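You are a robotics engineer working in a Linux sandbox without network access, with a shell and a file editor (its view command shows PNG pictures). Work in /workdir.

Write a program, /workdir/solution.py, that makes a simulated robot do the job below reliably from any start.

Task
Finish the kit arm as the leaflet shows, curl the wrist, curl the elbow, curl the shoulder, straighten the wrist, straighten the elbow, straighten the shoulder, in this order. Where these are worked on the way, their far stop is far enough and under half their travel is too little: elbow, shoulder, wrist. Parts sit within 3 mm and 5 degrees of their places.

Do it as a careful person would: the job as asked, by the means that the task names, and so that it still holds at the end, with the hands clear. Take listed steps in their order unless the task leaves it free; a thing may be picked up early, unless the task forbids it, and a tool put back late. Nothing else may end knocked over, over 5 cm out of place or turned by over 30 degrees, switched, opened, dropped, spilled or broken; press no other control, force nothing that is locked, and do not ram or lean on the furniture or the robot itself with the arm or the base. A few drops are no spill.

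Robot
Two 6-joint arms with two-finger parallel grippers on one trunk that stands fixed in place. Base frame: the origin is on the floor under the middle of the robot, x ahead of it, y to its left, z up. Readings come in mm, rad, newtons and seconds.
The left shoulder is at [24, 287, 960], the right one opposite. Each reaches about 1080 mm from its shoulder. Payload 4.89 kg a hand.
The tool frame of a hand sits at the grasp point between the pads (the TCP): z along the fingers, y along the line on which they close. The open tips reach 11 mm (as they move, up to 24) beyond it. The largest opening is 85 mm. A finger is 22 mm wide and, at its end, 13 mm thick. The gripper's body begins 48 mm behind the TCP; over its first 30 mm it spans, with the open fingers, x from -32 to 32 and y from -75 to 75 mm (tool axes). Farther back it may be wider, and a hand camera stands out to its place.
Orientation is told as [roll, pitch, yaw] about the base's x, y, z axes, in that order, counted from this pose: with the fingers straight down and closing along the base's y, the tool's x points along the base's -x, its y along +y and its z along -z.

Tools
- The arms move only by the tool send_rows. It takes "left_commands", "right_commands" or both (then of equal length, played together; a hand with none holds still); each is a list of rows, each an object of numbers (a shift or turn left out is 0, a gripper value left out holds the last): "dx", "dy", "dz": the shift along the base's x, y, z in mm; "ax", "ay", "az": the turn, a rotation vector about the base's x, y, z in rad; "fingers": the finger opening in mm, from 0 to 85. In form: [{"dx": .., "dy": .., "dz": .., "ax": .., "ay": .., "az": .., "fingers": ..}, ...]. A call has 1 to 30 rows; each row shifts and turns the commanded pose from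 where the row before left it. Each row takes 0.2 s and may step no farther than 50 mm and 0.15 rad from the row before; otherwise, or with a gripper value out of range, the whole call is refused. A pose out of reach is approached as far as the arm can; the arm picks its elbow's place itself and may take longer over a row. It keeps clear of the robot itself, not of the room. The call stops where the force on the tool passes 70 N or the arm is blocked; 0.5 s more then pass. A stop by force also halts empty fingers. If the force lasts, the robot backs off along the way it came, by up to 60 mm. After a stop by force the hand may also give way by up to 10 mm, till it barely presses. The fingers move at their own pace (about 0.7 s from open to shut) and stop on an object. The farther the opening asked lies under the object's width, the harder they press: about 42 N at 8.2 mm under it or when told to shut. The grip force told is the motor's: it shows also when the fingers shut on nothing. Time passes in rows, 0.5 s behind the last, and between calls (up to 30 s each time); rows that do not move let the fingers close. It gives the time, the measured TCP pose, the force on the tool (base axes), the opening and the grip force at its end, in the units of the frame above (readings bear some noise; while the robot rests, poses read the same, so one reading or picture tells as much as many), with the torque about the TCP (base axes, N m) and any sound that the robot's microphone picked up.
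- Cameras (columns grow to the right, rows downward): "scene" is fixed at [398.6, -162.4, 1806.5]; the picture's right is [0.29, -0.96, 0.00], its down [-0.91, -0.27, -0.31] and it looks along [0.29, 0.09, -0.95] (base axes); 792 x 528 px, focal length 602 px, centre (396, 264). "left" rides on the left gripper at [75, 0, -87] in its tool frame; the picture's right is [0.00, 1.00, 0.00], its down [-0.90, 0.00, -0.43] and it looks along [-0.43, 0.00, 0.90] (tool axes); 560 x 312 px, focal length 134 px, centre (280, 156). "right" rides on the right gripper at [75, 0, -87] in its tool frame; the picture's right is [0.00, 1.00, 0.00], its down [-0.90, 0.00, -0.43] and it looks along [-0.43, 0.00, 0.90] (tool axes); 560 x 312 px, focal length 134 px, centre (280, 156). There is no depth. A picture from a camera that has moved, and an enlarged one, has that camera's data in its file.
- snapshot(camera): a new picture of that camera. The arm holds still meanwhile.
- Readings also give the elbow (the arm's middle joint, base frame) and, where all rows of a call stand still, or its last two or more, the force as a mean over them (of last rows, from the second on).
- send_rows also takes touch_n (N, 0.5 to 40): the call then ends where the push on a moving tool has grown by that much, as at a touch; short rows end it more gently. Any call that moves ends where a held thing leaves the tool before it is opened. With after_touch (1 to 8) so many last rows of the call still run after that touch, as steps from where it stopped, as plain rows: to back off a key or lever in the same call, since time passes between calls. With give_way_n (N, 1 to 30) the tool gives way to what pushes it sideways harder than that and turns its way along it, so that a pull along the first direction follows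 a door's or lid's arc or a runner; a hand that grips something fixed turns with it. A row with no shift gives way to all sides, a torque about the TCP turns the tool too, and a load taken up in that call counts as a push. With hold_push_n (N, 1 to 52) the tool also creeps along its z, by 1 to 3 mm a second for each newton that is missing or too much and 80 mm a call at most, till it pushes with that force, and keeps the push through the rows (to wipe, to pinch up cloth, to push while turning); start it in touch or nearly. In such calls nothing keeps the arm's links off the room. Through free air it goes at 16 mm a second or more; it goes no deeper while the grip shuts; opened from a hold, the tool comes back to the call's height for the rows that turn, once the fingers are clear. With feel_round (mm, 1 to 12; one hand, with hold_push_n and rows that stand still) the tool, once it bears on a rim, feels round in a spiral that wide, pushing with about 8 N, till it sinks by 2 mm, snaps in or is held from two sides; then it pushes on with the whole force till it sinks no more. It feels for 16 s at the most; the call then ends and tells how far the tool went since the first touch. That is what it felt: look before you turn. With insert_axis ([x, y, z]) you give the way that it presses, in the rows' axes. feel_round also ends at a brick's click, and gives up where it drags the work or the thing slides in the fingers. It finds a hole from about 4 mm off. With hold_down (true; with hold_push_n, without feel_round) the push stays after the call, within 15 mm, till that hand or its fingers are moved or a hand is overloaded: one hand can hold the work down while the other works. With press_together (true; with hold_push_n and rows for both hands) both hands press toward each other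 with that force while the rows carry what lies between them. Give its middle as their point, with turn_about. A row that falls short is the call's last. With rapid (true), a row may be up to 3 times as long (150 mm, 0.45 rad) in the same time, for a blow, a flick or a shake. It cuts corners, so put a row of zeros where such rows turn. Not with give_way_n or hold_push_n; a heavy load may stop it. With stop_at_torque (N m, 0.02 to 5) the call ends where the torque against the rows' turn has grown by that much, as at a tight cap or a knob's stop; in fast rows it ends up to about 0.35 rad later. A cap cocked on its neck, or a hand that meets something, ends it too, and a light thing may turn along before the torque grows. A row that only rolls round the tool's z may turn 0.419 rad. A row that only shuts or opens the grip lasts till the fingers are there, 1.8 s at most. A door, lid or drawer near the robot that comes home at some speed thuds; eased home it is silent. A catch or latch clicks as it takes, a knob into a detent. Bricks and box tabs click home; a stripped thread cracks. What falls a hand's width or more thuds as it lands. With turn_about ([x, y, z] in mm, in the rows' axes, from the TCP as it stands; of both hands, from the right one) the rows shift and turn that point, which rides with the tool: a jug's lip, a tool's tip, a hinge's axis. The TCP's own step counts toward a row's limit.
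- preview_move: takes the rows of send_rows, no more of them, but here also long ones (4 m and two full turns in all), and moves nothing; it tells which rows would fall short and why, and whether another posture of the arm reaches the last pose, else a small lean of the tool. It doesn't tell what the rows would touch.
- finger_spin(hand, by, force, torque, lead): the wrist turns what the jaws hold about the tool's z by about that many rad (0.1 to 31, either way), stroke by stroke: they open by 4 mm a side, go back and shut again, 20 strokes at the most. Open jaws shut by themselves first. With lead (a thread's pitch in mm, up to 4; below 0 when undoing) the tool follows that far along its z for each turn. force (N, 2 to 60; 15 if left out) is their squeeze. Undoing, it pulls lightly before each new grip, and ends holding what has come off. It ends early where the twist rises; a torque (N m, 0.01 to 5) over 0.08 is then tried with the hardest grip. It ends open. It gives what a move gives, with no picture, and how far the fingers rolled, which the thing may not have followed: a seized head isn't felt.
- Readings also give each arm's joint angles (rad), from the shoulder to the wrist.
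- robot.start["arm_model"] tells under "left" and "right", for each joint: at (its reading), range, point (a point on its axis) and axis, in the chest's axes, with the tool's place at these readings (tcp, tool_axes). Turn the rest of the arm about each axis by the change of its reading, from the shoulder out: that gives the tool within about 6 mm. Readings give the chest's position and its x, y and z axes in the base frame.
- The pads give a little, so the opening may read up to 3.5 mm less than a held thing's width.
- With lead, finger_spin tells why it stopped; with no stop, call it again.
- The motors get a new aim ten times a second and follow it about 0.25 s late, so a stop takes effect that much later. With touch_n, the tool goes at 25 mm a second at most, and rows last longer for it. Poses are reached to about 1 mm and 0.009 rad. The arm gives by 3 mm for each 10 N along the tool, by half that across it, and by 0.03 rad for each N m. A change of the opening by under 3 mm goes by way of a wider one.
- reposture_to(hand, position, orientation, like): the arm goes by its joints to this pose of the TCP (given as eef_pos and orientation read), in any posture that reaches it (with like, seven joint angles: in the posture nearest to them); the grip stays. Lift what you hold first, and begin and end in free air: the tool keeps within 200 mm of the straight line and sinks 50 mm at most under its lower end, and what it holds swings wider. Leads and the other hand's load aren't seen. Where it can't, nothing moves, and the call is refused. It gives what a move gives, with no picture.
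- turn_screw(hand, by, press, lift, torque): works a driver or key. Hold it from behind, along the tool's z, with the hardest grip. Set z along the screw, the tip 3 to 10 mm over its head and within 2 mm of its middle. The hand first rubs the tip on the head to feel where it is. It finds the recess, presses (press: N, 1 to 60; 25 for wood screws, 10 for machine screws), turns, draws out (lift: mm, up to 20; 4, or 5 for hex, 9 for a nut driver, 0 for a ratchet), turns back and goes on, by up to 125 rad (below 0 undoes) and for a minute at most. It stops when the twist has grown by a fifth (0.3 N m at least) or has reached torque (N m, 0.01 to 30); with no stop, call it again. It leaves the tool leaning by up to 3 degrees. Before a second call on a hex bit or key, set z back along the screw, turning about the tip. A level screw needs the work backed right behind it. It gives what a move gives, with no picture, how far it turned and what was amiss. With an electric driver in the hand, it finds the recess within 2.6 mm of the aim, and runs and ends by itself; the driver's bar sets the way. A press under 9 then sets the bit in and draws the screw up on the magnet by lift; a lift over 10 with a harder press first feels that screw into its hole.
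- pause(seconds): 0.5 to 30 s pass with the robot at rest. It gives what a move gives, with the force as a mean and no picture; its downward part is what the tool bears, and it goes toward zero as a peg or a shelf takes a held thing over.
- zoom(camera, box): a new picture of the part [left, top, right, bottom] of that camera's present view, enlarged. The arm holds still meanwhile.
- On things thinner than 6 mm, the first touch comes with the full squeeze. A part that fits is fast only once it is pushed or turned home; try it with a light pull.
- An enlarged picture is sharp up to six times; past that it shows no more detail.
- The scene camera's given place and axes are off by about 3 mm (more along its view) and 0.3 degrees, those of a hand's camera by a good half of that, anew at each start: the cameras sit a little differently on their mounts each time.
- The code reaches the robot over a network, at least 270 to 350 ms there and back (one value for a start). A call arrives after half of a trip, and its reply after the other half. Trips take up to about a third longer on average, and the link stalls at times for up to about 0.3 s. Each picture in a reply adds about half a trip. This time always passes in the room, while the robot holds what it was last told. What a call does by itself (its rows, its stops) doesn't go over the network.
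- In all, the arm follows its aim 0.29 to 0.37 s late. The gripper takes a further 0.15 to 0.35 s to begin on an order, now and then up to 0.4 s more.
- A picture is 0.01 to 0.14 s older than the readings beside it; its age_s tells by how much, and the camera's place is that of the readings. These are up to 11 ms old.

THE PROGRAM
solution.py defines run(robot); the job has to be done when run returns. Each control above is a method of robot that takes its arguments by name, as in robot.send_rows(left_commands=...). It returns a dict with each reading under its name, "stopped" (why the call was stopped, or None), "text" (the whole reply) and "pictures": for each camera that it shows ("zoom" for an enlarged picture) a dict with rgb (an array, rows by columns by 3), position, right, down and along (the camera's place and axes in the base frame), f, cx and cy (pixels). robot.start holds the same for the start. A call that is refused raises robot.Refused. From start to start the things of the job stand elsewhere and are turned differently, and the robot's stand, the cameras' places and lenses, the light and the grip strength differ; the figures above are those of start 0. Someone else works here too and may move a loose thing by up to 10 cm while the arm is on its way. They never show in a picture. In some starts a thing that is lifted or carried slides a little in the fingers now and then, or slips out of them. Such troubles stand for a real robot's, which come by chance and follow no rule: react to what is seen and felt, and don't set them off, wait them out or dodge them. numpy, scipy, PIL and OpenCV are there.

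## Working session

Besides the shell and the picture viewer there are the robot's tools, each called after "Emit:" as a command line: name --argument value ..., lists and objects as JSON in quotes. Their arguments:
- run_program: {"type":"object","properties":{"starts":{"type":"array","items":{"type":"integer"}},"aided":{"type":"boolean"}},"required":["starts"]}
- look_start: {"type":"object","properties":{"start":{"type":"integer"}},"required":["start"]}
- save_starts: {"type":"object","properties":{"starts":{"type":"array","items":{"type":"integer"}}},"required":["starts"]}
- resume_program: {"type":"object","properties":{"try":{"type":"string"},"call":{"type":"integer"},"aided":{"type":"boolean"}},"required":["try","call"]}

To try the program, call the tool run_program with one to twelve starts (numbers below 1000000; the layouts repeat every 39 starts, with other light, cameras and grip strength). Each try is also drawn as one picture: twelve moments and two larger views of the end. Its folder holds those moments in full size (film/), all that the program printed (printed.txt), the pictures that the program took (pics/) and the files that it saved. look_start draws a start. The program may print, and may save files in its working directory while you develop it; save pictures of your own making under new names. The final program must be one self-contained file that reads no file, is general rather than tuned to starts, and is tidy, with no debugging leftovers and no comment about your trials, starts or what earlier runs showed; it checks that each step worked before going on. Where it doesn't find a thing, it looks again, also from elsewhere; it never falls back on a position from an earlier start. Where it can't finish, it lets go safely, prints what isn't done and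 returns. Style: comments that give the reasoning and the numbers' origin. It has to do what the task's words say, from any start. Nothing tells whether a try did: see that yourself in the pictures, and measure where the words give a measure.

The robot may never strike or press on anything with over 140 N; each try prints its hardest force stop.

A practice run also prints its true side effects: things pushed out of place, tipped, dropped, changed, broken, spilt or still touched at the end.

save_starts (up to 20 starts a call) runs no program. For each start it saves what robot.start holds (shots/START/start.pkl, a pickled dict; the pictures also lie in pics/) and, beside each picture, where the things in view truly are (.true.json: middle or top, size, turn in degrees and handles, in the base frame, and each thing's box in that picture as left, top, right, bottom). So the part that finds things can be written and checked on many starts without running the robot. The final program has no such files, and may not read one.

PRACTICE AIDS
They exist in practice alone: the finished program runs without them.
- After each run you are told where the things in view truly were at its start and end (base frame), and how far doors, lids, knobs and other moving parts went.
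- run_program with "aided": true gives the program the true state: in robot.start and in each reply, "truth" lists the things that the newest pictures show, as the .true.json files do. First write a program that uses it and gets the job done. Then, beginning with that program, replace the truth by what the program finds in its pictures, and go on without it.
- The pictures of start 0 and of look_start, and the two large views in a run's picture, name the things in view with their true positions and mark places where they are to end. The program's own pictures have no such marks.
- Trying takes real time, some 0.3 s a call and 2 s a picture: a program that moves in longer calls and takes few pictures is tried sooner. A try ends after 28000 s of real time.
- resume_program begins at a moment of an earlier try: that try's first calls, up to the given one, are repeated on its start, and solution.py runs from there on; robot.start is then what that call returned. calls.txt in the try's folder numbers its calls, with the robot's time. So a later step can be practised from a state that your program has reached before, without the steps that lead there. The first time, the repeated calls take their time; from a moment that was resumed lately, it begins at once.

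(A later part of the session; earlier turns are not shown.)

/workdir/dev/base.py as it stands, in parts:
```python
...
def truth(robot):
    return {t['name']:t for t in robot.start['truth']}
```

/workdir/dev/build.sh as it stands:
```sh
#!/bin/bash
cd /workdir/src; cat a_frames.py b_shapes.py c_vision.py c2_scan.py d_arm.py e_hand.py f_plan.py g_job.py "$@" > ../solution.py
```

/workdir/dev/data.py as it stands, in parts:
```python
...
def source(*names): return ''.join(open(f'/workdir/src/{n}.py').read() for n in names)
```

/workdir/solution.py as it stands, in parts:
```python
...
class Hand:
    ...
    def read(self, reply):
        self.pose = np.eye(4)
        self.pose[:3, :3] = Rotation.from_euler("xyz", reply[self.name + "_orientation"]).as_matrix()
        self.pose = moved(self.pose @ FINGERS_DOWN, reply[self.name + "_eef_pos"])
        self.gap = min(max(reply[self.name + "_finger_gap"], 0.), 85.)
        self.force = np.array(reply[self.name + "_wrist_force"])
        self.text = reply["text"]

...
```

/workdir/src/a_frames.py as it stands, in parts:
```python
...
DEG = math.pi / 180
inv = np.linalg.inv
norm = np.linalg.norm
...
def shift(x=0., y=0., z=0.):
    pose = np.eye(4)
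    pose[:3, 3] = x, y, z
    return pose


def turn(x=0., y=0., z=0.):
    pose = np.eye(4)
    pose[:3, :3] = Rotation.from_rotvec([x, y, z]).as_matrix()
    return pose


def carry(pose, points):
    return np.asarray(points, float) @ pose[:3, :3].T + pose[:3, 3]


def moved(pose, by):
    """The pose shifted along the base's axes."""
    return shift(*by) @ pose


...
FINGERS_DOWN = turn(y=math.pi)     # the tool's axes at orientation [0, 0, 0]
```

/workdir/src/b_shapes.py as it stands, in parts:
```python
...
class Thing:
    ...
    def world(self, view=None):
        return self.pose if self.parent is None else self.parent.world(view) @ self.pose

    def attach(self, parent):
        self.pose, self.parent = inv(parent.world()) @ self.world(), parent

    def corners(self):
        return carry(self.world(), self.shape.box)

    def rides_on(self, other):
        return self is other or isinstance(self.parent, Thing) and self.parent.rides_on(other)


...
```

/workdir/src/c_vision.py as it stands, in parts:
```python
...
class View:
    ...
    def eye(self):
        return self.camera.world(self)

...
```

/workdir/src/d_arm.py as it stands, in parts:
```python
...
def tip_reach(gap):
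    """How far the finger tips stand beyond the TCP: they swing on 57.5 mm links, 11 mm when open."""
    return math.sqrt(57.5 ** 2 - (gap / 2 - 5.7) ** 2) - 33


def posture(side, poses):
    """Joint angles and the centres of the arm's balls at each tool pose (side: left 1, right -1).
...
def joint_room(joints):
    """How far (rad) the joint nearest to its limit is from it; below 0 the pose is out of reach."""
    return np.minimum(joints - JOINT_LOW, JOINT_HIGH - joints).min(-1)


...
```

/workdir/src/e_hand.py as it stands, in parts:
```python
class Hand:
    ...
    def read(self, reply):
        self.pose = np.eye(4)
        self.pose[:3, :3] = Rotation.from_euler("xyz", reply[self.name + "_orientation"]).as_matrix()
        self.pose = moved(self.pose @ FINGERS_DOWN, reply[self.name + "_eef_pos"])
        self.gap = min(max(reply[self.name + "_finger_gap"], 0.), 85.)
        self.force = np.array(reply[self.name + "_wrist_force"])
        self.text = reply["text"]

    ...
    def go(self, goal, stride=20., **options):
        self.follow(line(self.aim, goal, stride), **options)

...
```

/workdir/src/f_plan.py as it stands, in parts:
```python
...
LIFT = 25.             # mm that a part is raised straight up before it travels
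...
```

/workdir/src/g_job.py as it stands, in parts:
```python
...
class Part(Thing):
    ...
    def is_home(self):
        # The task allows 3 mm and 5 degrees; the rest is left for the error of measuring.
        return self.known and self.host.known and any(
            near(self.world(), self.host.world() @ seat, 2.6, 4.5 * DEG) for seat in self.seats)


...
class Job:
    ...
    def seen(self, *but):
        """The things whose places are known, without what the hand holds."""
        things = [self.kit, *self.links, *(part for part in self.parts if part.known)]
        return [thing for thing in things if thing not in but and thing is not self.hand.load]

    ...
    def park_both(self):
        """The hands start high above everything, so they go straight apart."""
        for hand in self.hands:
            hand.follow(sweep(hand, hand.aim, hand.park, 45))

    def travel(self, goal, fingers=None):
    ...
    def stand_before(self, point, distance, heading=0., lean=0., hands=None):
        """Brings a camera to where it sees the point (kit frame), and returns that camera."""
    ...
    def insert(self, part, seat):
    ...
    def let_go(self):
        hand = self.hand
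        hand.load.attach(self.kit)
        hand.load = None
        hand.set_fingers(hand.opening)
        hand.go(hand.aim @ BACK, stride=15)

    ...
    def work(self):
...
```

```bash
cd /workdir; cat src/g_job.py
```

```text
# ---------------------------------------------------------------- the job

DESK_HEIGHT = 740.                          # a usual desk; only where the search for the kit begins
REACHABLE = (350, 1000), (-400, 400)        # where the kit is looked for, in the base frame
MAT = (-205, 100), (-275, 250)              # where its parts are laid out, in the kit frame
TABLE = (-215, 140), (-290, 400)            # and where one may roll
STILL = (0, 0, 0, 0, 0, 0)


class Link(Thing):
    """A link of the kit arm. widths: front to back and side to side, where it is gripped."""

    def __init__(self, name, shape, parent, height, travel, grip_height, widths):
        super().__init__(shape, shift(z=height), parent)
        self.name, self.travel, self.grip_height, self.widths = name, travel * DEG, grip_height, widths

    @property
    def angle(self):
        return math.atan2(self.pose[2, 1], self.pose[1, 1])

    @angle.setter
    def angle(self, angle):
        self.pose = shift(*self.pose[:3, 3]) @ turn(x=angle)


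class Part(Thing):
    """A loose part and its seat on a host.

    entry: mm above the seat at which it is clear of the host. push: the most it is pressed with (N).
    """

    def __init__(self, name, shape, colour, host, seat, grip_height, entry, push, two_way=True, snaps=True):
        super().__init__(shape, np.eye(4))
        self.name, self.colour, self.host, self.grip_height = name, colour, host, grip_height
        self.entry, self.push, self.snaps = entry, push, snaps
        self.seats = [seat, seat @ turn(z=math.pi)] if two_way else [seat]
        self.grips = part_grips(self)
        self.known = False

    def rests(self):
        """The ways it can lie on a table: upright, on its side, on its end and upside down."""
        return [lying(self.shape, pose) for pose in (np.eye(4), turn(x=90 * DEG), turn(y=90 * DEG), turn(x=math.pi))]

    def is_home(self):
        # The task allows 3 mm and 5 degrees; the rest is left for the error of measuring.
        return self.known and self.host.known and any(
            near(self.world(), self.host.world() @ seat, 2.6, 4.5 * DEG) for seat in self.seats)


def lying(shape, pose):
    """The turned shape with its middle over the origin and its lowest corner at z = 0."""
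    corners = carry(pose, shape.box)
    return moved(pose, -np.r_[corners[:, :2].mean(0), corners[:, 2].min()])


def around(point, reach):
    return (point[0] - reach, point[0] + reach), (point[1] - reach, point[1] + reach)


class Job:
    def __init__(self, robot):
        self.robot, self.scene = robot, Camera(robot, "scene")
        self.hands = [Hand(robot, "left"), Hand(robot, "right")]
        self.hand = self.hands[0]                   # the one at work; the other is parked
        self.kit = kit = Thing(PLATE, np.eye(4))
        # Heights of the pivots as measured; the travels are those drawn on the kit's card.
        shoulder = Link("shoulder", UPPER_ARM, kit, 85, 30, 40, (26.3, 45))
        elbow = Link("elbow", FOREARM, shoulder, 85, 80, 33, (19, 33))
        wrist = Link("wrist", CUP, elbow, 70, 50, 17, (29.8, 22.3))
        self.links = [shoulder, elbow, wrist]
        across = turn(z=-90 * DEG)                  # this puts the board's yellow strip at the yellow mark
        battery = Part("battery", BATTERY, (40, 150, 80), kit, shift(40, 105, 6.5) @ across, 16, 13, 6, snaps=False)
        board = Part("servo board", BOARD, (40, 40, 40), kit, shift(-35, 105, 12.1) @ across, 9.3, 10, 26, two_way=False)
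        receiver = Part("receiver", RECEIVER, (180, 50, 45), board, shift(6, 0, 12.6), 9.3, 10, 26)
        servo = Part("claw servo", SERVO, (110, 60, 170), wrist, shift(z=17.5) @ across, 19, 14, 12)
        claw = Part("claw", CLAW, (200, 200, 200), servo, shift(z=17.5), 17, 18, 12)
        self.parts = [battery, board, receiver, servo, claw]           # in the leaflet's order
        self.room = [Thing(FURNITURE, np.eye(4), kit), Thing(NEIGHBOURS, np.eye(4), kit)]
        self.to_do = ([(f"fit the {part.name}", self.mount, part) for part in self.parts]
                      + [(f"curl the {link.name}", self.bend, link, link.travel) for link in (wrist, elbow, shoulder)]
                      + [(f"straighten the {link.name}", self.bend, link, 0.) for link in (wrist, elbow, shoulder)])

    def seen(self, *but):
        """The things whose places are known, without what the hand holds."""
        things = [self.kit, *self.links, *(part for part in self.parts if part.known)]
        return [thing for thing in things if thing not in but and thing is not self.hand.load]

    def obstacles(self, *but):
        for part in self.parts:
            part.doubt = 0. if part.is_home() else 3.
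        return self.seen(*but) + self.room

    def choices(self):
        """Both hands with a cost, so that they do not take turns for nothing."""
        return [(.8 * (hand is not self.hand and self.hand.surveyed), hand) for hand in self.hands]

    # ------------------------------------------------------------ getting about

    def park_both(self):
        """The hands start high above everything, so they go straight apart."""
        for hand in self.hands:
            hand.follow(sweep(hand, hand.aim, hand.park, 45))

    def travel(self, goal, fingers=None):
        hand = self.hand
        load = carry(hand.load.pose, hand.load.shape.box) if hand.load else None
        setting = {hand.gap, fingers or hand.gap}, self.obstacles(), -self.kit.pose[:3, 0], load
        corners = route(hand, hand.aim, goal, *setting)
        if not corners:
            halves = route(hand, hand.aim, hand.park, *setting), route(hand, hand.park, goal, *setting)
            if not all(halves):
                raise Trouble(f"there is no clear way for the {hand.name} hand")
            corners = halves[0] + halves[1]
        poses = []
        for a, b in zip(corners, corners[1:]):
            if not near(a, b, .01, 1e-4):
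                poses += sweep(hand, a, b, 24 if hand.load else 42) + [b]      # a still row keeps the corner
        hand.follow(poses + [goal], fingers=fingers)

    def use(self, hand):
        if hand is not self.hand:
            self.travel(self.hand.park, 85)
            self.hand = hand
        if not hand.surveyed:
            self.survey()

    def stand_before(self, point, distance, heading=0., lean=0., hands=None):
        """Brings a camera to where it sees the point (kit frame), and returns that camera."""
        heading += math.atan2(self.kit.pose[1, 0], self.kit.pose[0, 0])
        for hand in hands or sorted(self.hands, key=lambda hand: hand is not self.hand):
            pose = vantage(hand, carry(self.kit.pose, point), distance, heading, lean, self.obstacles())
            if pose is not None:
                if not hands:
                    self.use(hand)
                self.travel(pose, 85)
                return hand.camera
        raise Trouble("no camera can be brought there")

    # ------------------------------------------------------------ finding things

    def find_kit(self):
        """Looks for the kit with the scene camera, and failing that with those of the hands."""
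        frame, kit = shift(z=DESK_HEIGHT), self.kit
        corners = [(x, y, DESK_HEIGHT) for x, y in itertools.product(*REACHABLE)]
        views = [hand.camera.look(corners) for hand in self.hands]
        self.park_both()
        for view in [self.scene.look(corners, 60)] + views:
            results = []
            for _, kit.pose in scan([view], frame, REACHABLE, PLATE, [np.eye(4)], (200, 160, 100), cell=3.)[:4]:
                results.append((fit(self.seen(), [view], {kit: (10, 10, 10, 0, 0, 4)}, reach=9), kit.pose))
            share, kit.pose = max(results, key=lambda result: result[0])
            if share > .5:
                return
        raise Trouble("the kit is not to be seen")

    def survey(self):
        """Measures the kit and the mount of the working hand's camera together, from three sides.

        The pads are in the pictures too: they tie the camera to the fingers.
        """
        hand, kit, views = self.hand, self.kit, []
        for distance, heading in (300, 0), (190, 70 * DEG), (190, -70 * DEG):
            camera = self.stand_before([-10, 85, 10], distance, heading, hands=[hand])
            pads = Thing(pad_faces(hand.gap), np.eye(4), hand, screened=False)
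            views.append(camera.look(carry(kit.pose, block(0, 75, 160, 170, 6, 18))))
            if len(views) == 1:                      # the scene camera leaves the kit up to 10 mm off
                offsets = itertools.product(range(-12, 13, 3), repeat=2)
                choose(kit, [kit.pose @ shift(x, y) for x, y in offsets], views, [kit], self.seen())
            views.append(camera.look(pads.corners(), 4))
            free = {kit: (5, 5, 5, 0, 0, 1), camera: (2, 2, 4, .2, .2, .2)}
            share = fit([kit, pads], views, free, self.seen(), reach=3.5)
        if share < .45:
            raise Trouble("the kit does not look as it should")
        hand.surveyed = True

    def cover(self, camera, area):
        """Enlarged pictures of the area (kit frame) and of what sticks out of it, some 200 mm square each."""
        cuts = [np.linspace(low - 35, high + 35, math.ceil((high - low + 70) / 210) + 1) for low, high in area]
        return [camera.look(carry(self.kit.pose, [(x, y, 10) for x in xs for y in ys]), 5)
                for xs in zip(cuts[0], cuts[0][1:]) for ys in zip(cuts[1], cuts[1][1:])]

    def refine(self, part, views, spreads, reach):
        """Fits a loose part, with spreads about level axes through its middle."""
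        pivot = Thing(None, shift(*carry(part.world(), part.shape.middle)))
        part.attach(pivot)
        share = fit([part], views, {pivot: spreads}, self.seen(part), reach)
        part.attach(self.kit)
        return share

    def search(self, part, views, area, rests, spreads=(3, 3, .3, 0, 0, 6)):
        """The likely places of the part as (merit, pose in the kit frame), best first.

        The merit adds the scan's score to the fit's support: over 1 for the part, mostly under 0.85 for others.
        """
        before, found = (part.pose, part.parent), []
        for score, pose in scan(views, self.kit.pose, area, part.shape, rests, part.colour, self.seen(part)):
            view = min(views, key=lambda view: view.off_centre(carry(pose, part.shape.middle)))
            part.pose, part.parent = pose, None
            found.append((score + self.refine(part, [view], spreads, 3), part.pose))
        part.pose, part.parent = before
        return sorted(found, key=lambda match: -match[0])

    def take_stock(self):
        """Finds all parts, so that none is knocked over while another is fetched."""
        views = self.cover(self.scene, MAT)
        for part in self.parts:
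            merit, pose = self.search(part, views, MAT, [np.eye(4)])[0]
            if merit > 1.:
                part.pose, part.parent, part.known = pose, self.kit, True
        for part in self.parts:
            if not part.known:
                self.locate(part)

    def outlooks(self, part):
        """Pictures and the area that they show: first round the part's last place, then from ever other sides."""
        if part.parent:
            last = carry(inv(self.kit.pose), part.world()[:3, 3])
            area = np.clip(around(last, 130), np.array(TABLE)[:, :1], np.array(TABLE)[:, 1:])
            yield self.cover(self.stand_before([*area.mean(1), 0], 400), area), area
        for y, heading in (0, 0), (120, -50 * DEG), (-120, 50 * DEG):
            yield self.cover(self.stand_before([-50, y, 0], 480, heading), TABLE), TABLE
        self.travel(self.hand.park, 85)
        yield self.cover(self.scene, TABLE), TABLE

    def locate(self, part):
        """Finds a part that may lie anywhere and anyhow."""
        part.known, rejected = False, []
        for views, area in self.outlooks(part):
            for merit, pose in self.search(part, views, area, part.rests(), (3, 3, 5, 3, 3, 6))[:3]:
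                place = carry(pose, part.shape.middle)
                if merit > .7 and all(norm(place - other) > 20 for other in rejected):
                    if self.inspect(part, place):
                        return
                    rejected.append(place)
        raise Trouble(f"the {part.name} is not to be seen")

    def inspect(self, part, place):
        """Looks for the part closely at that place; a second side tells its height and tilt."""
        spot = [carry(self.kit.pose, place)]
        views = [self.stand_before(place, 230, -30 * DEG).look(spot, 55)]
        matches = self.search(part, views, around(place, 20), part.rests(), (3, 3, 5, 5, 5, 6))
        if matches[0][0] < .8:
            return False
        views.append(self.stand_before(place, 230, 40 * DEG).look(spot, 55))
        results = []
        for _, part.pose in matches[:4]:
            part.parent = self.kit
            results.append((self.refine(part, views, (4, 4, 8, 8, 8, 6), 5), part.pose))
        share, part.pose = max(results, key=lambda result: result[0])
        part.known = share > .45
        return part.known

    def confirm(self, part):
        """Measures the part from just above its grip, and tells whether it is still there."""
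        view = self.hand.camera.look(part.corners(), 14)
        place = carry(inv(self.kit.pose) @ part.world(), part.shape.middle)
        rest = moved(inv(self.kit.pose) @ part.world(), -place * [1, 1, 0])
        merit, pose = self.search(part, [view], around(place, 10), [rest])[0]
        part.known = merit > .9
        if part.known:
            part.pose, part.parent = pose, self.kit
        return part.known

    def freedom(self, host):
        """How far the kit and the joints under the host may be off when they are seen again."""
        free = {link: (0, 0, 0, 1.5, 0, 0) for link in self.links if host.rides_on(link)}
        return {self.kit: (.6, .6, .3, 0, 0, .15), **free}

    def check_seat(self, part, camera):
        """Measures the part at its seat, and tells whether it sits there."""
        part.pose = min(part.seats, key=lambda seat: norm(step_between(part.host.world() @ seat, part.world())[1]))
        part.parent = part.host
        view = camera.look(part.corners(), 18)
        part.known = fit([part, *self.seen(part)], [view], {part: (1, 1, 1, 2, 2, 2), **self.freedom(part)}) > .4
        return part.is_home()

    def measure_arm(self):
        """Measures the three joints from the front, where their angles show best."""
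        riders = [thing for thing in self.seen() if thing.rides_on(self.links[0])]
        points = np.vstack([thing.corners() for thing in riders])
        middle = carry(inv(self.kit.pose), (points.min(0) + points.max(0)) / 2)
        camera = self.stand_before(middle, 300, lean=45 * DEG)
        views = [camera.look(np.vstack([thing.corners() for thing in things]), 20)
                 for things in (riders[:2], riders[1:])]
        for link in self.links:                      # from the foot up, since each carries the next
            poses = [shift(*link.pose[:3, 3]) @ turn(x=angle) for angle in np.arange(0, link.travel + .02, 2 * DEG)]
            own = [link] if link is not self.links[-1] else riders[2:]
            choose(link, poses, views, own, [self.kit])
            fit(own, views, {link: (0, 0, 0, 2, 0, 0)}, [self.kit])
        if fit(riders + [self.kit], views, self.freedom(self.links[-1])) < .35:
            raise Trouble("the kit's arm does not look as it should")

    # ------------------------------------------------------------ handling the parts

    def free_places(self, part):
        """Goals (cost, pose) on the mat from which the part can be gripped anew.

        A part that is upside down can't be turned over in one grip. It is leant on its end instead,
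        so far over that it tips upright when it is let go.
        """
        here = carry(inv(self.kit.pose), part.world()[:3, 3])
        spots = [(-135, y, 0) for y in range(-210, 181, 65)] + [(x, -180, 0) for x in (-55, 20)]
        spots = [spot for spot in spots if all(
            thing.shape.distance(carry(inv(thing.world()) @ self.kit.pose, [spot]), np.zeros(1))[0] > 48
            for thing in self.seen(part))]
        # Near the robot both arms can come from straight above.
        spots.sort(key=lambda spot: norm(here - spot) + 2 * max(norm(carry(self.kit.pose, spot)[:2]) - 650, 0))
        leans = (0,) if part.world()[2, 2] > -.5 else (-68, 68)
        return [(k / 4, self.kit.pose @ shift(*spot) @ turn(z=angle * DEG) @ lying(part.shape, turn(y=lean * DEG)))
                for k, spot in enumerate(spots[:3]) for angle in range(0, 360, 45) for lean in leans]

    def plan(self, part):
        """A grip and where it takes the part: to its seat (told too) or else to a better place on the mat."""
        seats = [(0, part.host.world() @ seat) for seat in part.seats]
        for goals, slack in (seats, 12), (seats, 7), (self.free_places(part), 12), (self.free_places(part), 7):
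            plan = plan_transfer(self.choices(), part, goals, self.obstacles(part), part.entry, slack)
            if plan:
                return (*plan, next((seat for seat, (_, goal) in zip(part.seats, seats) if goal is plan[1]), None))
        raise Trouble(f"there is no way to grip the {part.name}")

    def fetch(self, part):
        """Grips and lifts the part. Returns the plan for it."""
        for looks in range(4):
            grip, goal, seat = self.plan(part)
            self.use(grip.hand)
            hand, tool = grip.hand, part.world() @ grip.pose
            if looks and near(hand.pose, tool @ BACK, 6, 6 * DEG) and abs(hand.gap - grip.opening) < 2:
                break
            self.travel(tool @ BACK, grip.opening)
            if not self.confirm(part):
                raise Trouble(f"the {part.name} is no longer where it was")
        else:
            raise Trouble(f"the {part.name} looks different each time")
        hand.follow(line(hand.aim, tool @ shift(z=-40), 10) + line(tool @ shift(z=-40), tool @ shift(z=-3), 5), touch_n=6)
        hand.settle(tool, .45)
        hand.set_fingers(0)
        if abs(hand.gap - grip.width) > 3:           # the pads give a little
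            part.known = False
            hand.set_fingers(grip.opening)
            raise Trouble(f"the fingers did not close on the {part.name}")
        # The pads square and centre the part; along them it stays where the hand met it.
        part.pose, part.parent = moved(inv(grip.pose), (inv(hand.pose) @ tool)[:3, 3] * [1, 0, 1]), hand
        hand.load, hand.opening = part, grip.opening
        hand.go(moved(hand.aim, [0, 0, LIFT]), stride=8)
        return goal, seat

    def measure_load(self, host, beside):
        """Measures the held part, which may have slid down or swivelled, and the host near that point."""
        hand, part = self.hand, self.hand.load
        if hand.gap < 4:
            raise Trouble(f"the {part.name} is no longer in the fingers")
        view = hand.camera.look(np.vstack([part.corners(), beside]), 20)
        pivot = shift(z=tip_reach(hand.gap) - 5)
        slid = [moved(pivot @ turn(y=angle * DEG) @ inv(pivot) @ part.pose, -down * hand.pose[2, :3])
                for down in (0, 2, 4, 6, 9, 12) for angle in (0, -6, 6, -12, 12, -20, 20, -30, 30)]
        choose(part, slid, [view], [part], self.seen())
        # One picture hardly tells how far off a small part is, so a shift is taken for a slide down.
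        if fit([part, *self.seen()], [view], {part: (.5, .5, 2, 3, 3, 3), **self.freedom(host)}) < .35:
            raise Trouble(f"the {part.name} does not hang in the fingers as it should")

    def press_home(self, part, seat):
        """Lowers the part in steps of 3 mm (6 N when it bears) till it snaps in or its force is reached."""
        hand, snapped = self.hand, False
        up, tare = seat[:3, 2], hand.force
        for _ in range(14):
            hand.send(line(hand.aim, moved(hand.aim, -3 * up), 1.5))
            push, height = (hand.force - tare) @ up, (inv(seat) @ part.world())[2, 3]
            snapped = "snap" in hand.text
            if snapped or push > part.push or height < -8:
                break
        hand.send([moved(hand.aim, max(push - 2, 0) / 2 * up)])       # the arm gives 1 mm for 2 N
        if snapped or not part.snaps or height > part.entry / 4:
            return snapped or abs(height) < part.entry / 3 and not part.snaps
        # Nothing was heard, though it is deep enough: a light pull tells whether it is fast.
        hand.send(line(hand.aim, moved(hand.aim, 4 * up), 1.5))
        fast = (hand.force - tare) @ up < -3
        hand.send([moved(hand.aim, -3 * up)])
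        return fast

    def insert(self, part, seat):
        hand = self.hand

        def above(height):
            return part.host.world() @ seat @ shift(z=height) @ inv(part.pose)

        self.travel(above(part.entry + TRAVEL_ROOM))
        # What the camera tells least well lies along the tool's x, so further tries go aside that way.
        for aside in 0, 2.5, -2.5:
            self.measure_load(part.host, (part.host.world() @ seat)[:3, 3])
            if clearance(hand, [above(part.entry), above(2)], hand.gap, self.obstacles()[:-1]).min() < -1:
                raise Trouble(f"the {part.name} has turned too far in the fingers")
            goal = moved(above(part.entry), aside * hand.pose[:3, 0] * [1, 1, 0])
            hand.go(goal, stride=5)
            hand.settle(goal, .35)
            if self.press_home(part, part.host.world() @ seat):
                self.let_go()
                if not self.check_seat(part, hand.camera):
                    raise Trouble(f"the {part.name} does not sit in its place")
                return
            hand.go(moved(goal, [0, 0, 4]), stride=3)
        raise Trouble(f"the {part.name} does not go in")

    def set_down(self, part, goal):
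        hand = self.hand
        self.travel(moved(goal, [0, 0, LIFT]) @ inv(part.pose))
        self.measure_load(self.kit, goal[:3, 3])
        tool = goal @ inv(part.pose)
        hand.go(moved(tool, [0, 0, 8]), stride=8)
        hand.send(line(hand.aim, moved(tool, [0, 0, -10]), 1.5), touch_n=2.5)
        self.let_go()
        part.known = goal[2, 2] > .9                 # one that was leant has tipped over

    def let_go(self):
        hand = self.hand
        hand.load.attach(self.kit)
        hand.load = None
        hand.set_fingers(hand.opening)
        hand.go(hand.aim @ BACK, stride=15)

    def free_hand(self):
        """After trouble: sets down what the hand still holds, and gets it clear."""
        hand, part = self.hand, self.hand.load
        if part and hand.gap > 4:
            for _, goal in self.free_places(part):
                tool = goal @ inv(part.pose)
                if clearance(hand, [tool, tool @ BACK], hand.opening, self.obstacles()).min() > -1:
                    try:
                        return self.set_down(part, goal)
                    except Trouble as trouble:
                        print(trouble)
                        break
        if hand.load:
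            if hand.gap > 4:                         # it is put on whatever lies under it
                hand.send(line(hand.aim, moved(hand.aim, [0, 0, self.kit.pose[2, 3] - hand.aim[2, 3]]), 4), touch_n=3)
                hand.set_fingers(hand.opening)
            part.attach(self.kit)
            part.known, hand.load = False, None
        if not near(hand.aim, hand.park, 20, .1):
            hand.send(line(hand.aim, hand.aim @ BACK, 15), touch_n=15)

    # ------------------------------------------------------------ the steps

    def mount(self, part):
        for _ in range(9):
            try:
                if not part.known:
                    self.locate(part)
                if part.is_home():
                    part.attach(part.host)
                    return
                goal, seat = self.fetch(part)
                if seat is None:
                    self.set_down(part, goal)
                else:
                    self.insert(part, seat)
            except Trouble as trouble:
                print(trouble)
                self.free_hand()
        if not part.is_home():
            raise Trouble(f"the {part.name} could not be fitted")

    def swing(self, link, goal):
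        """Grips the link and leads it round its pivot, as far toward the goal as one grip allows."""
        plan = plan_bend(self.choices(), link, goal, self.obstacles())
        if not plan:
            raise Trouble(f"there is no way to grip the {link.name}")
        (hand, grip, width, opening), angle = plan
        self.use(hand)
        pivot = link.world()
        self.travel(pivot @ grip @ BACK, opening)
        hand.go(pivot @ grip, stride=6, touch_n=5)
        hand.settle(pivot @ grip, .6)
        hand.set_fingers(width - 5)                  # about 25 N
        try:
            if abs(hand.gap - width) > 4:
                raise Trouble(f"the fingers did not close on the {link.name}")
            held, by = inv(pivot) @ hand.aim, angle - link.angle
            steps = np.linspace(0, by, math.ceil(abs(by) / (3.5 * DEG)) + 1)[1:]
            hand.send([pivot @ turn(x=step) @ held for step in steps], touch_n=18)
            link.angle = min(max(angle, 0), link.travel)
        finally:
            hand.set_fingers(opening)
        hand.go(hand.aim @ BACK, stride=15)

    def bend(self, link, goal):
        # Pads and arm give by some 3 degrees, so the hand aims that far past the stop.
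        beyond = goal + (3.5 * DEG if goal else -3.5 * DEG)
        for _ in range(6):
            try:
                self.swing(link, beyond)
            except Trouble as trouble:
                print(trouble)
                self.free_hand()
            self.measure_arm()
            if abs(link.angle - goal) < 2.5 * DEG:
                return
        raise Trouble(f"the {link.name} stands at {link.angle / DEG:.0f} degrees")

    def work(self):
        self.find_kit()
        self.take_stock()
        while self.to_do:
            _, step, *arguments = self.to_do[0]
            if step == self.bend and len(self.to_do) == 6:
                self.measure_arm()
            step(*arguments)
            del self.to_do[0]
        self.travel(self.hand.park, 85)


def run(robot):
    job = Job(robot)
    try:
        job.work()
        print("done")
    except (Trouble, robot.Refused) as trouble:
        print(f"stopped: {trouble}")
        print("not done: " + ", ".join(step[0] for step in job.to_do))
        job.free_hand()
```

```bash
cd /workdir; cat dev/data.py dev/park.py dev/ov.py dev/view.py src/t_base.py; python -c "
import solution
print('ok')"; ls runs; python - <<'E'
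import json,glob
f=sorted(glob.glob('/workdir/shots/0/pics/*scene*.true.json'))[0]
print(open(f).read()[:3500])
E
```

```text
import pickle,glob,json,sys,time,os
sys.path.insert(0,'/workdir/dev')
from view import mont
def source(*names): return ''.join(open(f'/workdir/src/{n}.py').read() for n in names)
import pickle,sys,json
exec(open('/workdir/src/a_frames.py').read()+open('/workdir/src/b_shapes.py').read()+open('/workdir/src/d_arm.py').read())
def down(x,y,z,a=0,tilt=0): return shift(x,y,z)@turn(z=a*DEG)@FINGERS_DOWN@turn(y=tilt*DEG)
S=[]
for k in list(range(20))+list(range(39,49)):
    s=pickle.load(open(f'/workdir/shots/{k}/start.pkl','rb')); t={x['name']:x for x in json.load(open(f'/workdir/shots/{k}/pics/000_scene.true.json'))['things']}
    sh=t['shoulder']; K=shift(*sh['pivot'][:2],742)@turn(z=math.atan2(sh['axis'][1],sh['axis'][0])); S.append((k,s,K))
if __name__=='__main__':
  k,s,K=S[0]
  for side,n in ((1,'left'),(-1,'right')):
    q,b=posture(side,down(*s[n+'_eef_pos'])); print(q.round(3),s[n+'_joint angles'],b[0,[0,4,10]].round(),s[n+'_elbow'])
  T=shift(645,-117,875); z=np.array([.82,-.54,-.2]); z/=norm(z); x=np.cross([0,1,0],z); x/=norm(x); T[:3,:3]=np.array([x,np.cross(z,x),z]).T
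  print(posture(1,T)[1][0,9:16].round())
  g=np.array([(x,y,0) for x in range(-200,101,25) for y in range(-260,241,25)])
  for P in [(330,430,1200),(280,400,1200),(250,450,1200),(200,500,1200),(250,550,1200),(150,600,1200),(300,500,1100),(250,500,1100),(200,650,1150)]:
    out=[]
    for side in (1,-1):
        T=down(P[0],side*P[1],P[2],0); q,b=posture(side,T); hb=hand_balls(85); c=np.vstack([b[0],carry(T,hb[:,:3])]); r=np.r_[ARM_RADII,hb[:,3]]
        occ=[];wall=[]
        for k,s,K in S:
            e=np.array(s['pictures']['scene']['position']); d=carry(K,g)-e; d/=norm(d,axis=1)[:,None]
            w=c-e; dist=np.sqrt(np.maximum((w*w).sum(1)[None]-(d@w.T)**2,0)); occ.append(round(100*(dist<r).any(1).mean())); wall.append((330-carry(inv(K),c)[:,0]-r).min())
        print(P,side,q.round(2),[(k,o) for (k,_,_),o in zip(S,occ) if o],'wall',round(min(wall)))
import sys,glob,cv2,numpy as np
sys.path.insert(0,'/workdir/dev')
from view import mont
d=glob.glob(f'/workdir/runs/{sys.argv[1]}*')[0]
fs=sorted(glob.glob(d+'/ov_*.jpg'))
if len(sys.argv)>2 and sys.argv[2]!='all': fs=[fs[i] for i in eval(sys.argv[2]) if i<len(fs)]
cols=int(sys.argv[3]) if len(sys.argv)>3 else 3
ims=[cv2.imread(f)[...,::-1] for f in fs]
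ims=[cv2.resize(i,(840,int(840*i.shape[0]/i.shape[1])))[:560] if i.shape[1]!=840 else i for i in ims]
mont(ims,cols,'/tmp/v.png',float(sys.argv[4]) if len(sys.argv)>4 else min(1,2000/840/cols))
import pickle,sys,numpy as np,cv2
from PIL import Image
def load(run):
    import glob
    d=glob.glob(f'/workdir/runs/{run}*')[0]
    return pickle.load(open(d+'/shots.pkl','rb'))
def mont(ims,cols,out,scale=1):
    H=max(i.shape[0] for i in ims);W=max(i.shape[1] for i in ims)
    rows=(len(ims)+cols-1)//cols
    a=np.zeros((rows*H,cols*W,3),np.uint8)
    for k,i in enumerate(ims):
        a[k//cols*H:k//cols*H+i.shape[0],k%cols*W:k%cols*W+i.shape[1]]=i
    if scale!=1: a=cv2.resize(a,None,fx=scale,fy=scale,interpolation=cv2.INTER_AREA if scale<1 else cv2.INTER_CUBIC)
    Image.fromarray(a).save(out)
if __name__=='__main__':
    S=load(sys.argv[1]); idx=eval(sys.argv[2]); cols=int(sys.argv[3]); sc=float(sys.argv[4]) if len(sys.argv)>4 else 1
    ims=[]
    for i in idx:
        im=np.ascontiguousarray(S[i]['rgb']).copy(); cv2.putText(im,f"{i} {S[i]['tag']}",(5,15),0,.5,(255,255,0),1); ims.append(im)
    mont(ims,cols,'/tmp/v.png',sc)

import pickle, time
def yaw(T): return math.degrees(math.atan2(T[1,0],T[0,0]))
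def fmt(T):
    return ' '.join(f'{v:.2f}' for v in T[:3,3])+' | '+' '.join(f'{v:.2f}' for v in Rotation.from_matrix(T[:3,:3]).as_euler('xyz',degrees=True))
NOV=[0]
def overlay(view,things,tag):
    im=cv2.resize((255*(view.rgb/255.)**.7).astype(np.uint8),None,fx=1.5,fy=1.5,interpolation=cv2.INTER_CUBIC)
    for t in things:
        e=Edges(t,view,list(things),.4)
        if not e.count: continue
        for q,o,w in zip(view.project(e.points)[0],e.offsets,e.trust):
            x,y=(q*1.5).astype(int); im[y:y+2,x:x+2]=(0,255,0) if abs(o)<1 and w>.2 else (255,0,0) if w>.2 else (0,0,255)
    cv2.putText(im,f'{NOV[0]} {tag}',(5,20),0,.6,(255,255,0),2)
    cv2.imwrite(f'ov_{NOV[0]:03d}.jpg',im[...,::-1]); NOV[0]+=1
VIEWS=[]
def keep(v,tag=''):
    VIEWS.append(dict(rgb=v.rgb,f=v.focal,cx=v.centre[0],cy=v.centre[1],cam=getattr(v.camera.parent,'name','scene'),campose=v.camera.pose,tools={h.name:p for h,p in v.tools.items()},gaps={h.name:h.gap for h in v.tools},tag=tag))
    pickle.dump(VIEWS,open('views.pkl','wb')); return v
class TJob:
    def __init__(s,robot):
        if robot.start.get('t',1)>0:
            r=dict(robot.pause(seconds=.5)); r['pictures']={n:robot.snapshot(camera=n)['pictures'][n] for n in ('left','right')}
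            r['truth']=robot.snapshot(camera='scene').get('truth',[]); robot.start=r
        s.robot=robot; s.hands=[Hand(s,n) for n in ('left','right')]; s.left,s.right=s.hands
        s.truth={t['name']:t for t in robot.start.get('truth',[])}
    def zoom(s,name,camera,lens,points,margin):
        local=carry(inv(camera.world()),np.reshape(points,(-1,3))); size=np.array(lens['rgb'].shape[1::-1],float)
        px=[lens['cx'],lens['cy']]+lens['f']*local[:,:2]/local[:,2:]; pad=lens['f']*margin/local[:,2].min()
        lo,hi=px.min(0)-pad,px.max(0)+pad
        half=size/2*np.clip(((hi-lo)/size).max(),1/6,1); mid=np.clip((lo+hi)/2,half,size-half)
        r=s.robot.zoom(camera=name,box=[float(v) for v in (*(mid-half),*(mid+half))])
        for t in r.get('truth',[]): s.truth[t['name']]=t
        return keep(View(r['pictures']['zoom'],camera,s.hands))
    def make_kit(s,T):
        s.kit=Thing(PLATE,T); s.sh=Thing(UPPER_ARM,shift(z=85),s.kit); s.el=Thing(FOREARM,shift(z=85),s.sh); s.wr=Thing(CUP,shift(z=70),s.el)
        s.all=[s.kit,s.sh,s.el,s.wr]
def corners(t): return carry(t.world(),block(*t.shape.middle[:2],*t.shape.size[:2],t.shape.low[2],t.shape.high[2]))
def say(h,tag=''):
    r=h.reply; w,sp=step_between(h.aim,h.pose)
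    print(f"{tag} t={r['t']:.0f} p={np.round(h.pose[:3,3],1)} lag={np.round(w,1)} {np.round(sp*1e3)} F={h.force} T={h.torque} gap={h.gap} g={r[h.name+'_grip_force']} {r['stopped'] or ''}", *[l for l in r['text'].split('\n') if not l.startswith(('t:','left_','right_','chest','left joints','right joints'))])
def down(x,y,z,a,tilt=0): return shift(x,y,z)@turn(z=a*DEG)@FINGERS_DOWN@turn(y=tilt*DEG)
def survey(j,h,poses):
    vs=[]
    for T in poses:
        h.go(T); vs.append(h.look(carry(j.kit.world(),block(0,100,140,110,6,20))))
    t=time.time()
    sh=fit(j.all,vs,{j.kit:(3,3,2,0,0,1),h.camera:(3,3,4,.3,.3,.3)},4)
    print('survey',fmt(j.kit.pose),'cam',fmt(h.camera.pose),np.round(list(sh.values()),2),time.time()-t)
    for v in vs: overlay(v,j.all,'survey')
ok
002_start0
004_start12
005_start12
006_start12
007_start12
008_start12
009_start12
010_start12
011_start12
011_start51
012_start51
013_start0
013_start1
013_start10
013_start11
013_start2
013_start3
013_start4
013_start5
013_start6
013_start7
013_start8
013_start9
{"time_s": 0.0, "things": [{"name": "green battery pack", "centre": [650.0, -1.0, 751.0], "size": [68.0, 37.0, 19.0], "yaw": -94.0, "tilt": 0, "foot_top_z": [742.0, 761.0], "box": [329, 275, 370, 306]}, {"name": "black servo board", "centre": [730.0, 170.0, 751.0], "size": [60.0, 46.0, 19.0], "yaw": -177.0, "tilt": 0, "foot_top_z": [742.0, 761.0], "box": [261, 209, 293, 243]}, {"name": "red receiver stick", "centre": [682.0, -90.0, 750.0], "size": [36.0, 16.0, 15.0], "yaw": 164.0, "tilt": 0, "foot_top_z": [742.0, 757.0], "box": [393, 278, 411, 298]}, {"name": "purple claw servo", "centre": [633.0, -192.0, 758.0], "size": [23.0, 12.0, 32.0], "yaw": 113.0, "tilt": 0, "foot_top_z": [742.0, 774.0], "box": [442, 324, 457, 334]}, {"name": "white claw", "centre":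 [710.0, 16.0, 768.0], "size": [34.0, 19.0, 52.0], "yaw": -79.0, "tilt": 0, "foot_top_z": [742.0, 794.0], "box": [341, 248, 361, 265]}, {"name": "wrist", "centre": [808.0, -50.0, 997.0], "handles": [[808.0, -50.0, 1002.0]], "moves": "turns", "axis": [1.0, 0.0, 0.0], "pivot": [808.0, -50.0, 982.0], "now": 0.0, "shut_open": [0.0, 50.0], "box": [390, 147, 414, 172]}, {"name": "elbow", "centre": [808.0, -50.0, 948.0], "handles": [[808.0, -50.0, 952.0]], "moves": "turns", "axis": [1.0, 0.0, 0.0], "pivot": [808.0, -50.0, 912.0], "now": 0.0, "shut_open": [0.0, 80.0], "box": [392, 167, 411, 196]}, {"name": "shoulder", "centre": [808.0, -50.0, 872.0], "handles": [[808.0, -50.0, 867.0]], "moves": "turns", "axis": [1.0, 0.0, 0.0], "pivot": [808.0, -50.0, 827.0], "now": 0.0, "shut_open": [0.0, 30.0], "box": [388, 176, 414, 220]}]}
```

View /workdir/start0/pics/000_scene.png

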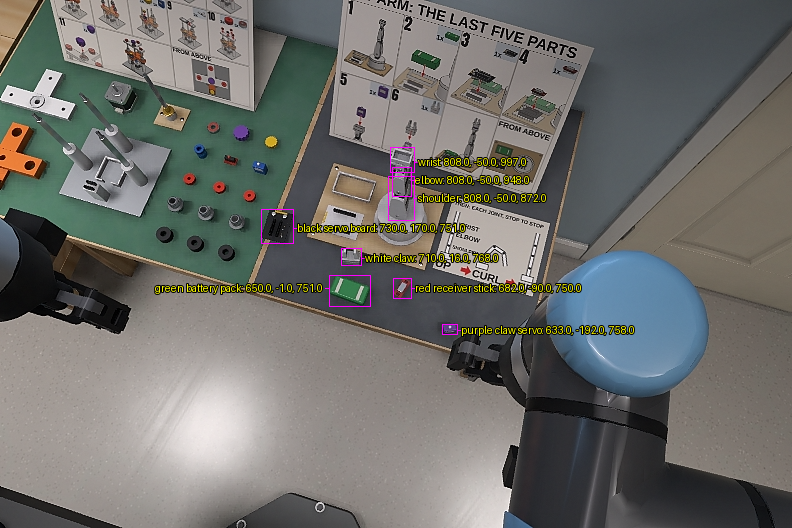

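```bash
cd /workdir; cat > dev/sim.py <<'E'
"""offline planner test: perfect robot, vision replaced by truth"""
import pickle,sys,json,time
sys.path.insert(0,'/workdir/dev')
from data import source
exec(source('a_frames','b_shapes','c_vision','c2_scan','d_arm','e_hand','f_plan','g_job'))
NAMES=['green battery pack','black servo board','red receiver stick','purple claw servo','white claw']
def load(k):
    s=pickle.load(open(f'/workdir/shots/{k}/start.pkl','rb')); t={}
    import glob
    for f in glob.glob(f'/workdir/shots/{k}/pics/*.true.json'):
        for x in json.load(open(f))['things']: t[x['name']]=x
    return s,t
class Fake:
    class Refused(Exception): pass
    def __init__(s,start):
        s.start=start; s.r=dict(start); s.t=0; s.calls=0; s.job=None; s.minroom=9
    def send_rows(s,left_commands=None,right_commands=None,**o):
        n='left' if left_commands else 'right'; rows=left_commands or right_commands
        assert len(rows)<=30
        R=Rotation.from_euler('xyz',s.r[n+'_orientation']); p=np.array(s.r[n+'_eef_pos'],float); r=dict(s.r); qs=[]
        for w in rows:
            d=np.array([w['dx'],w['dy'],w['dz']]); a=np.array([w['ax'],w['ay'],w['az']])
            assert norm(d)<=50 and norm(a)<=.15,(d,a)
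            p=p+d; R=Rotation.from_rotvec(a)*R
            T=np.eye(4); T[:3,:3]=R.as_matrix(); T=moved(T@FINGERS_DOWN,p); qs.append(posture(1 if n=='left' else -1,T)[0][0])
            if 'fingers' in w: r[n+'_finger_gap']=w['fingers'] if w['fingers'] else s.job.width
            s.t+=max(.2,norm(d)/25 if 'touch_n' in o else 0)
        qs=np.array(qs)
        if joint_room(qs).min()<-.05: print('  !! joint limit',joint_room(qs).min(),qs[joint_room(qs).argmin()].round(2))
        if len(qs)>1 and abs(np.diff(qs,axis=0)).max()>.45: print('  !! joint jump',abs(np.diff(qs,axis=0)).max(0).round(2))
        s.t+=1; s.calls+=1
        r[n+'_eef_pos']=p; r[n+'_orientation']=R.as_euler('xyz'); r['stopped']=None; r['text']=''; s.r=r; return r
class SJob(Job):
    def find_kit(s):
        sh=s.truth['shoulder']; s.kit.pose=shift(*sh['pivot'][:2],742)@turn(z=math.atan2(sh['axis'][1],sh['axis'][0])); s.park_both()
    def take_stock(s):
        for p,n in zip(s.parts,NAMES):
            t=s.truth[n]; p.pose=shift(*t['centre'][:2],742)@turn(z=t['yaw']*DEG); p.attach(s.kit); p.known=True
    def survey(s):
        for distance, heading in (300, 0), (190, 70 * DEG), (190, -70 * DEG):
            s.stand_before([-10, 85, 10], distance, heading, hands=[s.hand])
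        s.hand.surveyed=True
    def confirm(s,p): return True
    def measure_load(s,*a): pass
    def press_home(s,part,seat):
        s.hand.go(seat@inv(part.pose)); return True
    def check_seat(s,part,cam):
        part.attach(part.host); return part.is_home()
    def measure_arm(s):
        riders = [thing for thing in s.seen() if thing.rides_on(s.links[0])]
        points = np.vstack([thing.corners() for thing in riders])
        middle = carry(inv(s.kit.pose), (points.min(0) + points.max(0)) / 2)
        s.stand_before(middle, 300, lean=45 * DEG)
    def plan(s,part):
        r=Job.plan(s,part); g=r[0]; s.width=g.width
        tl=[round(math.degrees(math.acos(np.clip(-(T@g.pose)[2,2],-1,1)))) for T in (part.world(),r[1])]
        hold=(inv(g.pose)@shift(z=part.grip_height))[:3,3]
        e=f"{part.name}:{g.hand.name[0]} w{g.width:.0f} t{tl} h{tip_reach(g.width)-hold[2]:.0f}/{hold[0]:.0f}{' REGRIP' if r[2] is None else ''}"
        if e not in s.log[-1:]: s.log.append(e)
        return r
    def set_down(s,part,goal):
        s.travel(moved(goal,[0,0,LIFT])@inv(part.pose)); s.hand.go(goal@inv(part.pose)); s.let_go()
_pb=plan_bend
def plan_bend(hands,link,goal,things):
    r=_pb(hands,link,goal,things)
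    if r: JOB.log.append(f"{link.name[:2]}:{r[0].hand.name[0]} w{r[0].width:.0f} {r[1]/DEG:.0f}")
    return r
if __name__=='__main__':
  for k in eval(sys.argv[1]):
    st,t=load(k); rb=Fake(st); JOB=j=SJob(rb); rb.job=j; j.truth=t; j.log=[]; t0=time.time()
    print('==',k,t['shoulder']['pivot'],t['shoulder']['axis'])
    try: j.work()
    except (Trouble,KeyError) as e: print('  FAILED',repr(e))
    print('  ','; '.join(j.log)); print(f'   robot {rb.t:.0f}s calls {rb.calls} cpu {time.time()-t0:.0f}')
E
python dev/sim.py "[0,1]"
```

```text
== 0 [808.0, -50.0, 827.0] [1.0, 0.0, 0.0]
the fingers did not close on the wrist
the fingers did not close on the wrist
the fingers did not close on the wrist
the fingers did not close on the wrist
the fingers did not close on the wrist
the fingers did not close on the wrist
  FAILED Trouble('the wrist stands at 0 degrees')
   battery:l w68 t[0, 0] h5/0; servo board:l w60 t[20, 20] h4/-7; receiver:l w16 t[0, 0] h2/-0; claw servo:l w12 t[20, 20] h5/0; claw:l w34 t[20, 20] h12/-0; wr:r w30 54; wr:r w30 54; wr:r w30 54; wr:r w30 54; wr:r w30 54; wr:r w30 54
   robot 260s calls 101 cpu 64
== 1 [571.0, -76.0, 827.0] [0.71, -0.71, 0.0]
the fingers did not close on the wrist
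the fingers did not close on the wrist
the fingers did not close on the wrist
the fingers did not close on the wrist
the fingers did not close on the wrist
the fingers did not close on the wrist
  FAILED Trouble('the wrist stands at 0 degrees')
   battery:l w37 t[0, 0] h5/0; servo board:l w46 t[0, 0] h4/0; receiver:l w36 t[10, 10] h5/-6; claw servo:l w12 t[0, 0] h9/0; claw:l w19 t[0, 0] h12/0; wr:l w30 54; wr:l w30 54; wr:l w30 54; wr:l w30 54; wr:l w30 54; wr:l w30 54
   robot 233s calls 96 cpu 78<string>:619: UserWarning: Gimbal lock detected. Setting third angle to zero since it is not possible to uniquely determine all angles.
<string>:629: UserWarning: Gimbal lock detected. Setting third angle to zero since it is not possible to uniquely determine all angles.
<string>:1271: UserWarning: Gimbal lock detected. Setting third angle to zero since it is not possible to uniquely determine all angles.
```

```bash
cd /workdir; python - <<'E'
import re
s=open('dev/sim.py').read()
s=s.replace("r[n+'_finger_gap']=w['fingers'] if w['fingers'] else s.job.width","r[n+'_finger_gap']=max(w['fingers'],s.job.width)")
s=s.replace("    if r: JOB.log","    if r: JOB.width=r[0].width\n    if r: JOB.log")
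s=s.replace("import pickle,sys,json,time","import pickle,sys,json,time,warnings\nwarnings.simplefilter('ignore')")
s=s.replace("j.log=[];","j.log=[]; j.width=0;")
open('dev/sim.py','w').write(s)
E
export OMP_NUM_THREADS=1; python -m cProfile -s cumtime dev/sim.py "[1]" | head -50
```

```text
== 1 [571.0, -76.0, 827.0] [0.71, -0.71, 0.0]
   battery:l w37 t[0, 0] h5/0; servo board:l w46 t[0, 0] h4/0; receiver:l w36 t[10, 10] h5/-6; claw servo:l w12 t[0, 0] h9/0; claw:l w19 t[0, 0] h12/0; wr:l w30 54; el:l w33 84; sh:l w45 33; wr:l w22 -4; el:l w33 -4; sh:l w26 -4
   robot 273s calls 103 cpu 89
         19112050 function calls (18950669 primitive calls) in 91.351 seconds

   Ordered by: cumulative time

   ncalls  tottime  percall  cumtime  percall filename:lineno(function)
    389/1    0.059    0.000   91.370   91.370 {built-in method builtins.exec}
        1    0.000    0.000   91.370   91.370 sim.py:1(<module>)
        1    0.000    0.000   89.206   89.206 <string>:1331(work)
     8740    3.452    0.000   79.656    0.009 <string>:652(clearance)
       27    0.003    0.000   60.587    2.244 <string>:936(travel)
       31    0.080    0.003   60.025    1.936 <string>:699(route)
     3650    0.017    0.000   52.341    0.014 <string>:705(room)
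    34203    0.034    0.000   52.333    0.002 {built-in method builtins.min}
     9903    0.085    0.000   52.298    0.005 <string>:706(<genexpr>)
        5    0.000    0.000   49.735    9.947 <string>:1275(mount)
        5    0.001    0.000   42.367    8.473 <string>:1153(fetch)
   111553    7.835    0.000   39.176    0.000 <string>:154(distance)
        6    0.000    0.000   37.277    6.213 <string>:1317(bend)
        6    0.001    0.000   28.491    4.749 <string>:1294(swing)
  1302198   22.260    0.000   22.260    0.000 {method 'reduce' of 'numpy.ufunc' objects}
   259408    7.596    0.000   21.227    0.000 <string>:156(from_box)
        6    0.000    0.000   19.871    3.312 sim.py:65(plan_bend)
        6    0.097    0.016   19.871    3.312 <string>:781(plan_bend)
   380348    4.826    0.000   17.003    0.000 _linalg.py:2623(norm)
    19817    5.033    0.000   15.298    0.001 <string>:510(posture)
       10    0.002    0.000   13.164    1.316 <string>:959(stand_before)
    17480    4.199    0.000   10.489    0.001 <string>:674(apart)
        7    0.000    0.000   10.237    1.462 sim.py:50(measure_arm)
   296057    0.295    0.000    7.506    0.000 {method 'max' of 'numpy.ndarray' objects}
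        5    0.001    0.000    7.365    1.473 <string>:1212(insert)
       10    0.001    0.000    7.278    0.728 sim.py:55(plan)
       10    0.006    0.001    7.275    0.728 <string>:1144(plan)
   296109    0.167    0.000    7.211    0.000 _methods.py:41(_amax)
       10    0.127    0.013    7.069    0.707 <string>:747(plan_transfer)
     1464    0.034    0.000    6.560    0.004 <string>:766(clear)
    59457    1.970    0.000    6.006    0.000 numeric.py:1556(cross)
     7567    0.010    0.000    5.907    0.001 {built-in method builtins.all}
     2212    0.015    0.000    5.789    0.003 <string>:770(<genexpr>)
   103506    4.747    0.000    4.837    0.000 <string>:39(carry)
     1190    0.324    0.000    3.753    0.003 <string>:687(sweep)
    94173    1.832    0.000    3.627    0.000 _linalg.py:557(inv)
   178475    1.035    0.000    3.591    0.000 numeric.py:1482(moveaxis)
   318979    0.369    0.000    3.520    0.000 {method 'clip' of 'numpy.ndarray' objects}
   318999    3.152    0.000    3.152    0.000 _methods.py:98(_clip)
       23    0.000    0.000    2.929    0.127 <string>:952(use)
        1    0.000    0.000    2.929    2.929 sim.py:40(survey)
     6381    0.574    0.000    2.819    0.000 <string>:58(line)
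```

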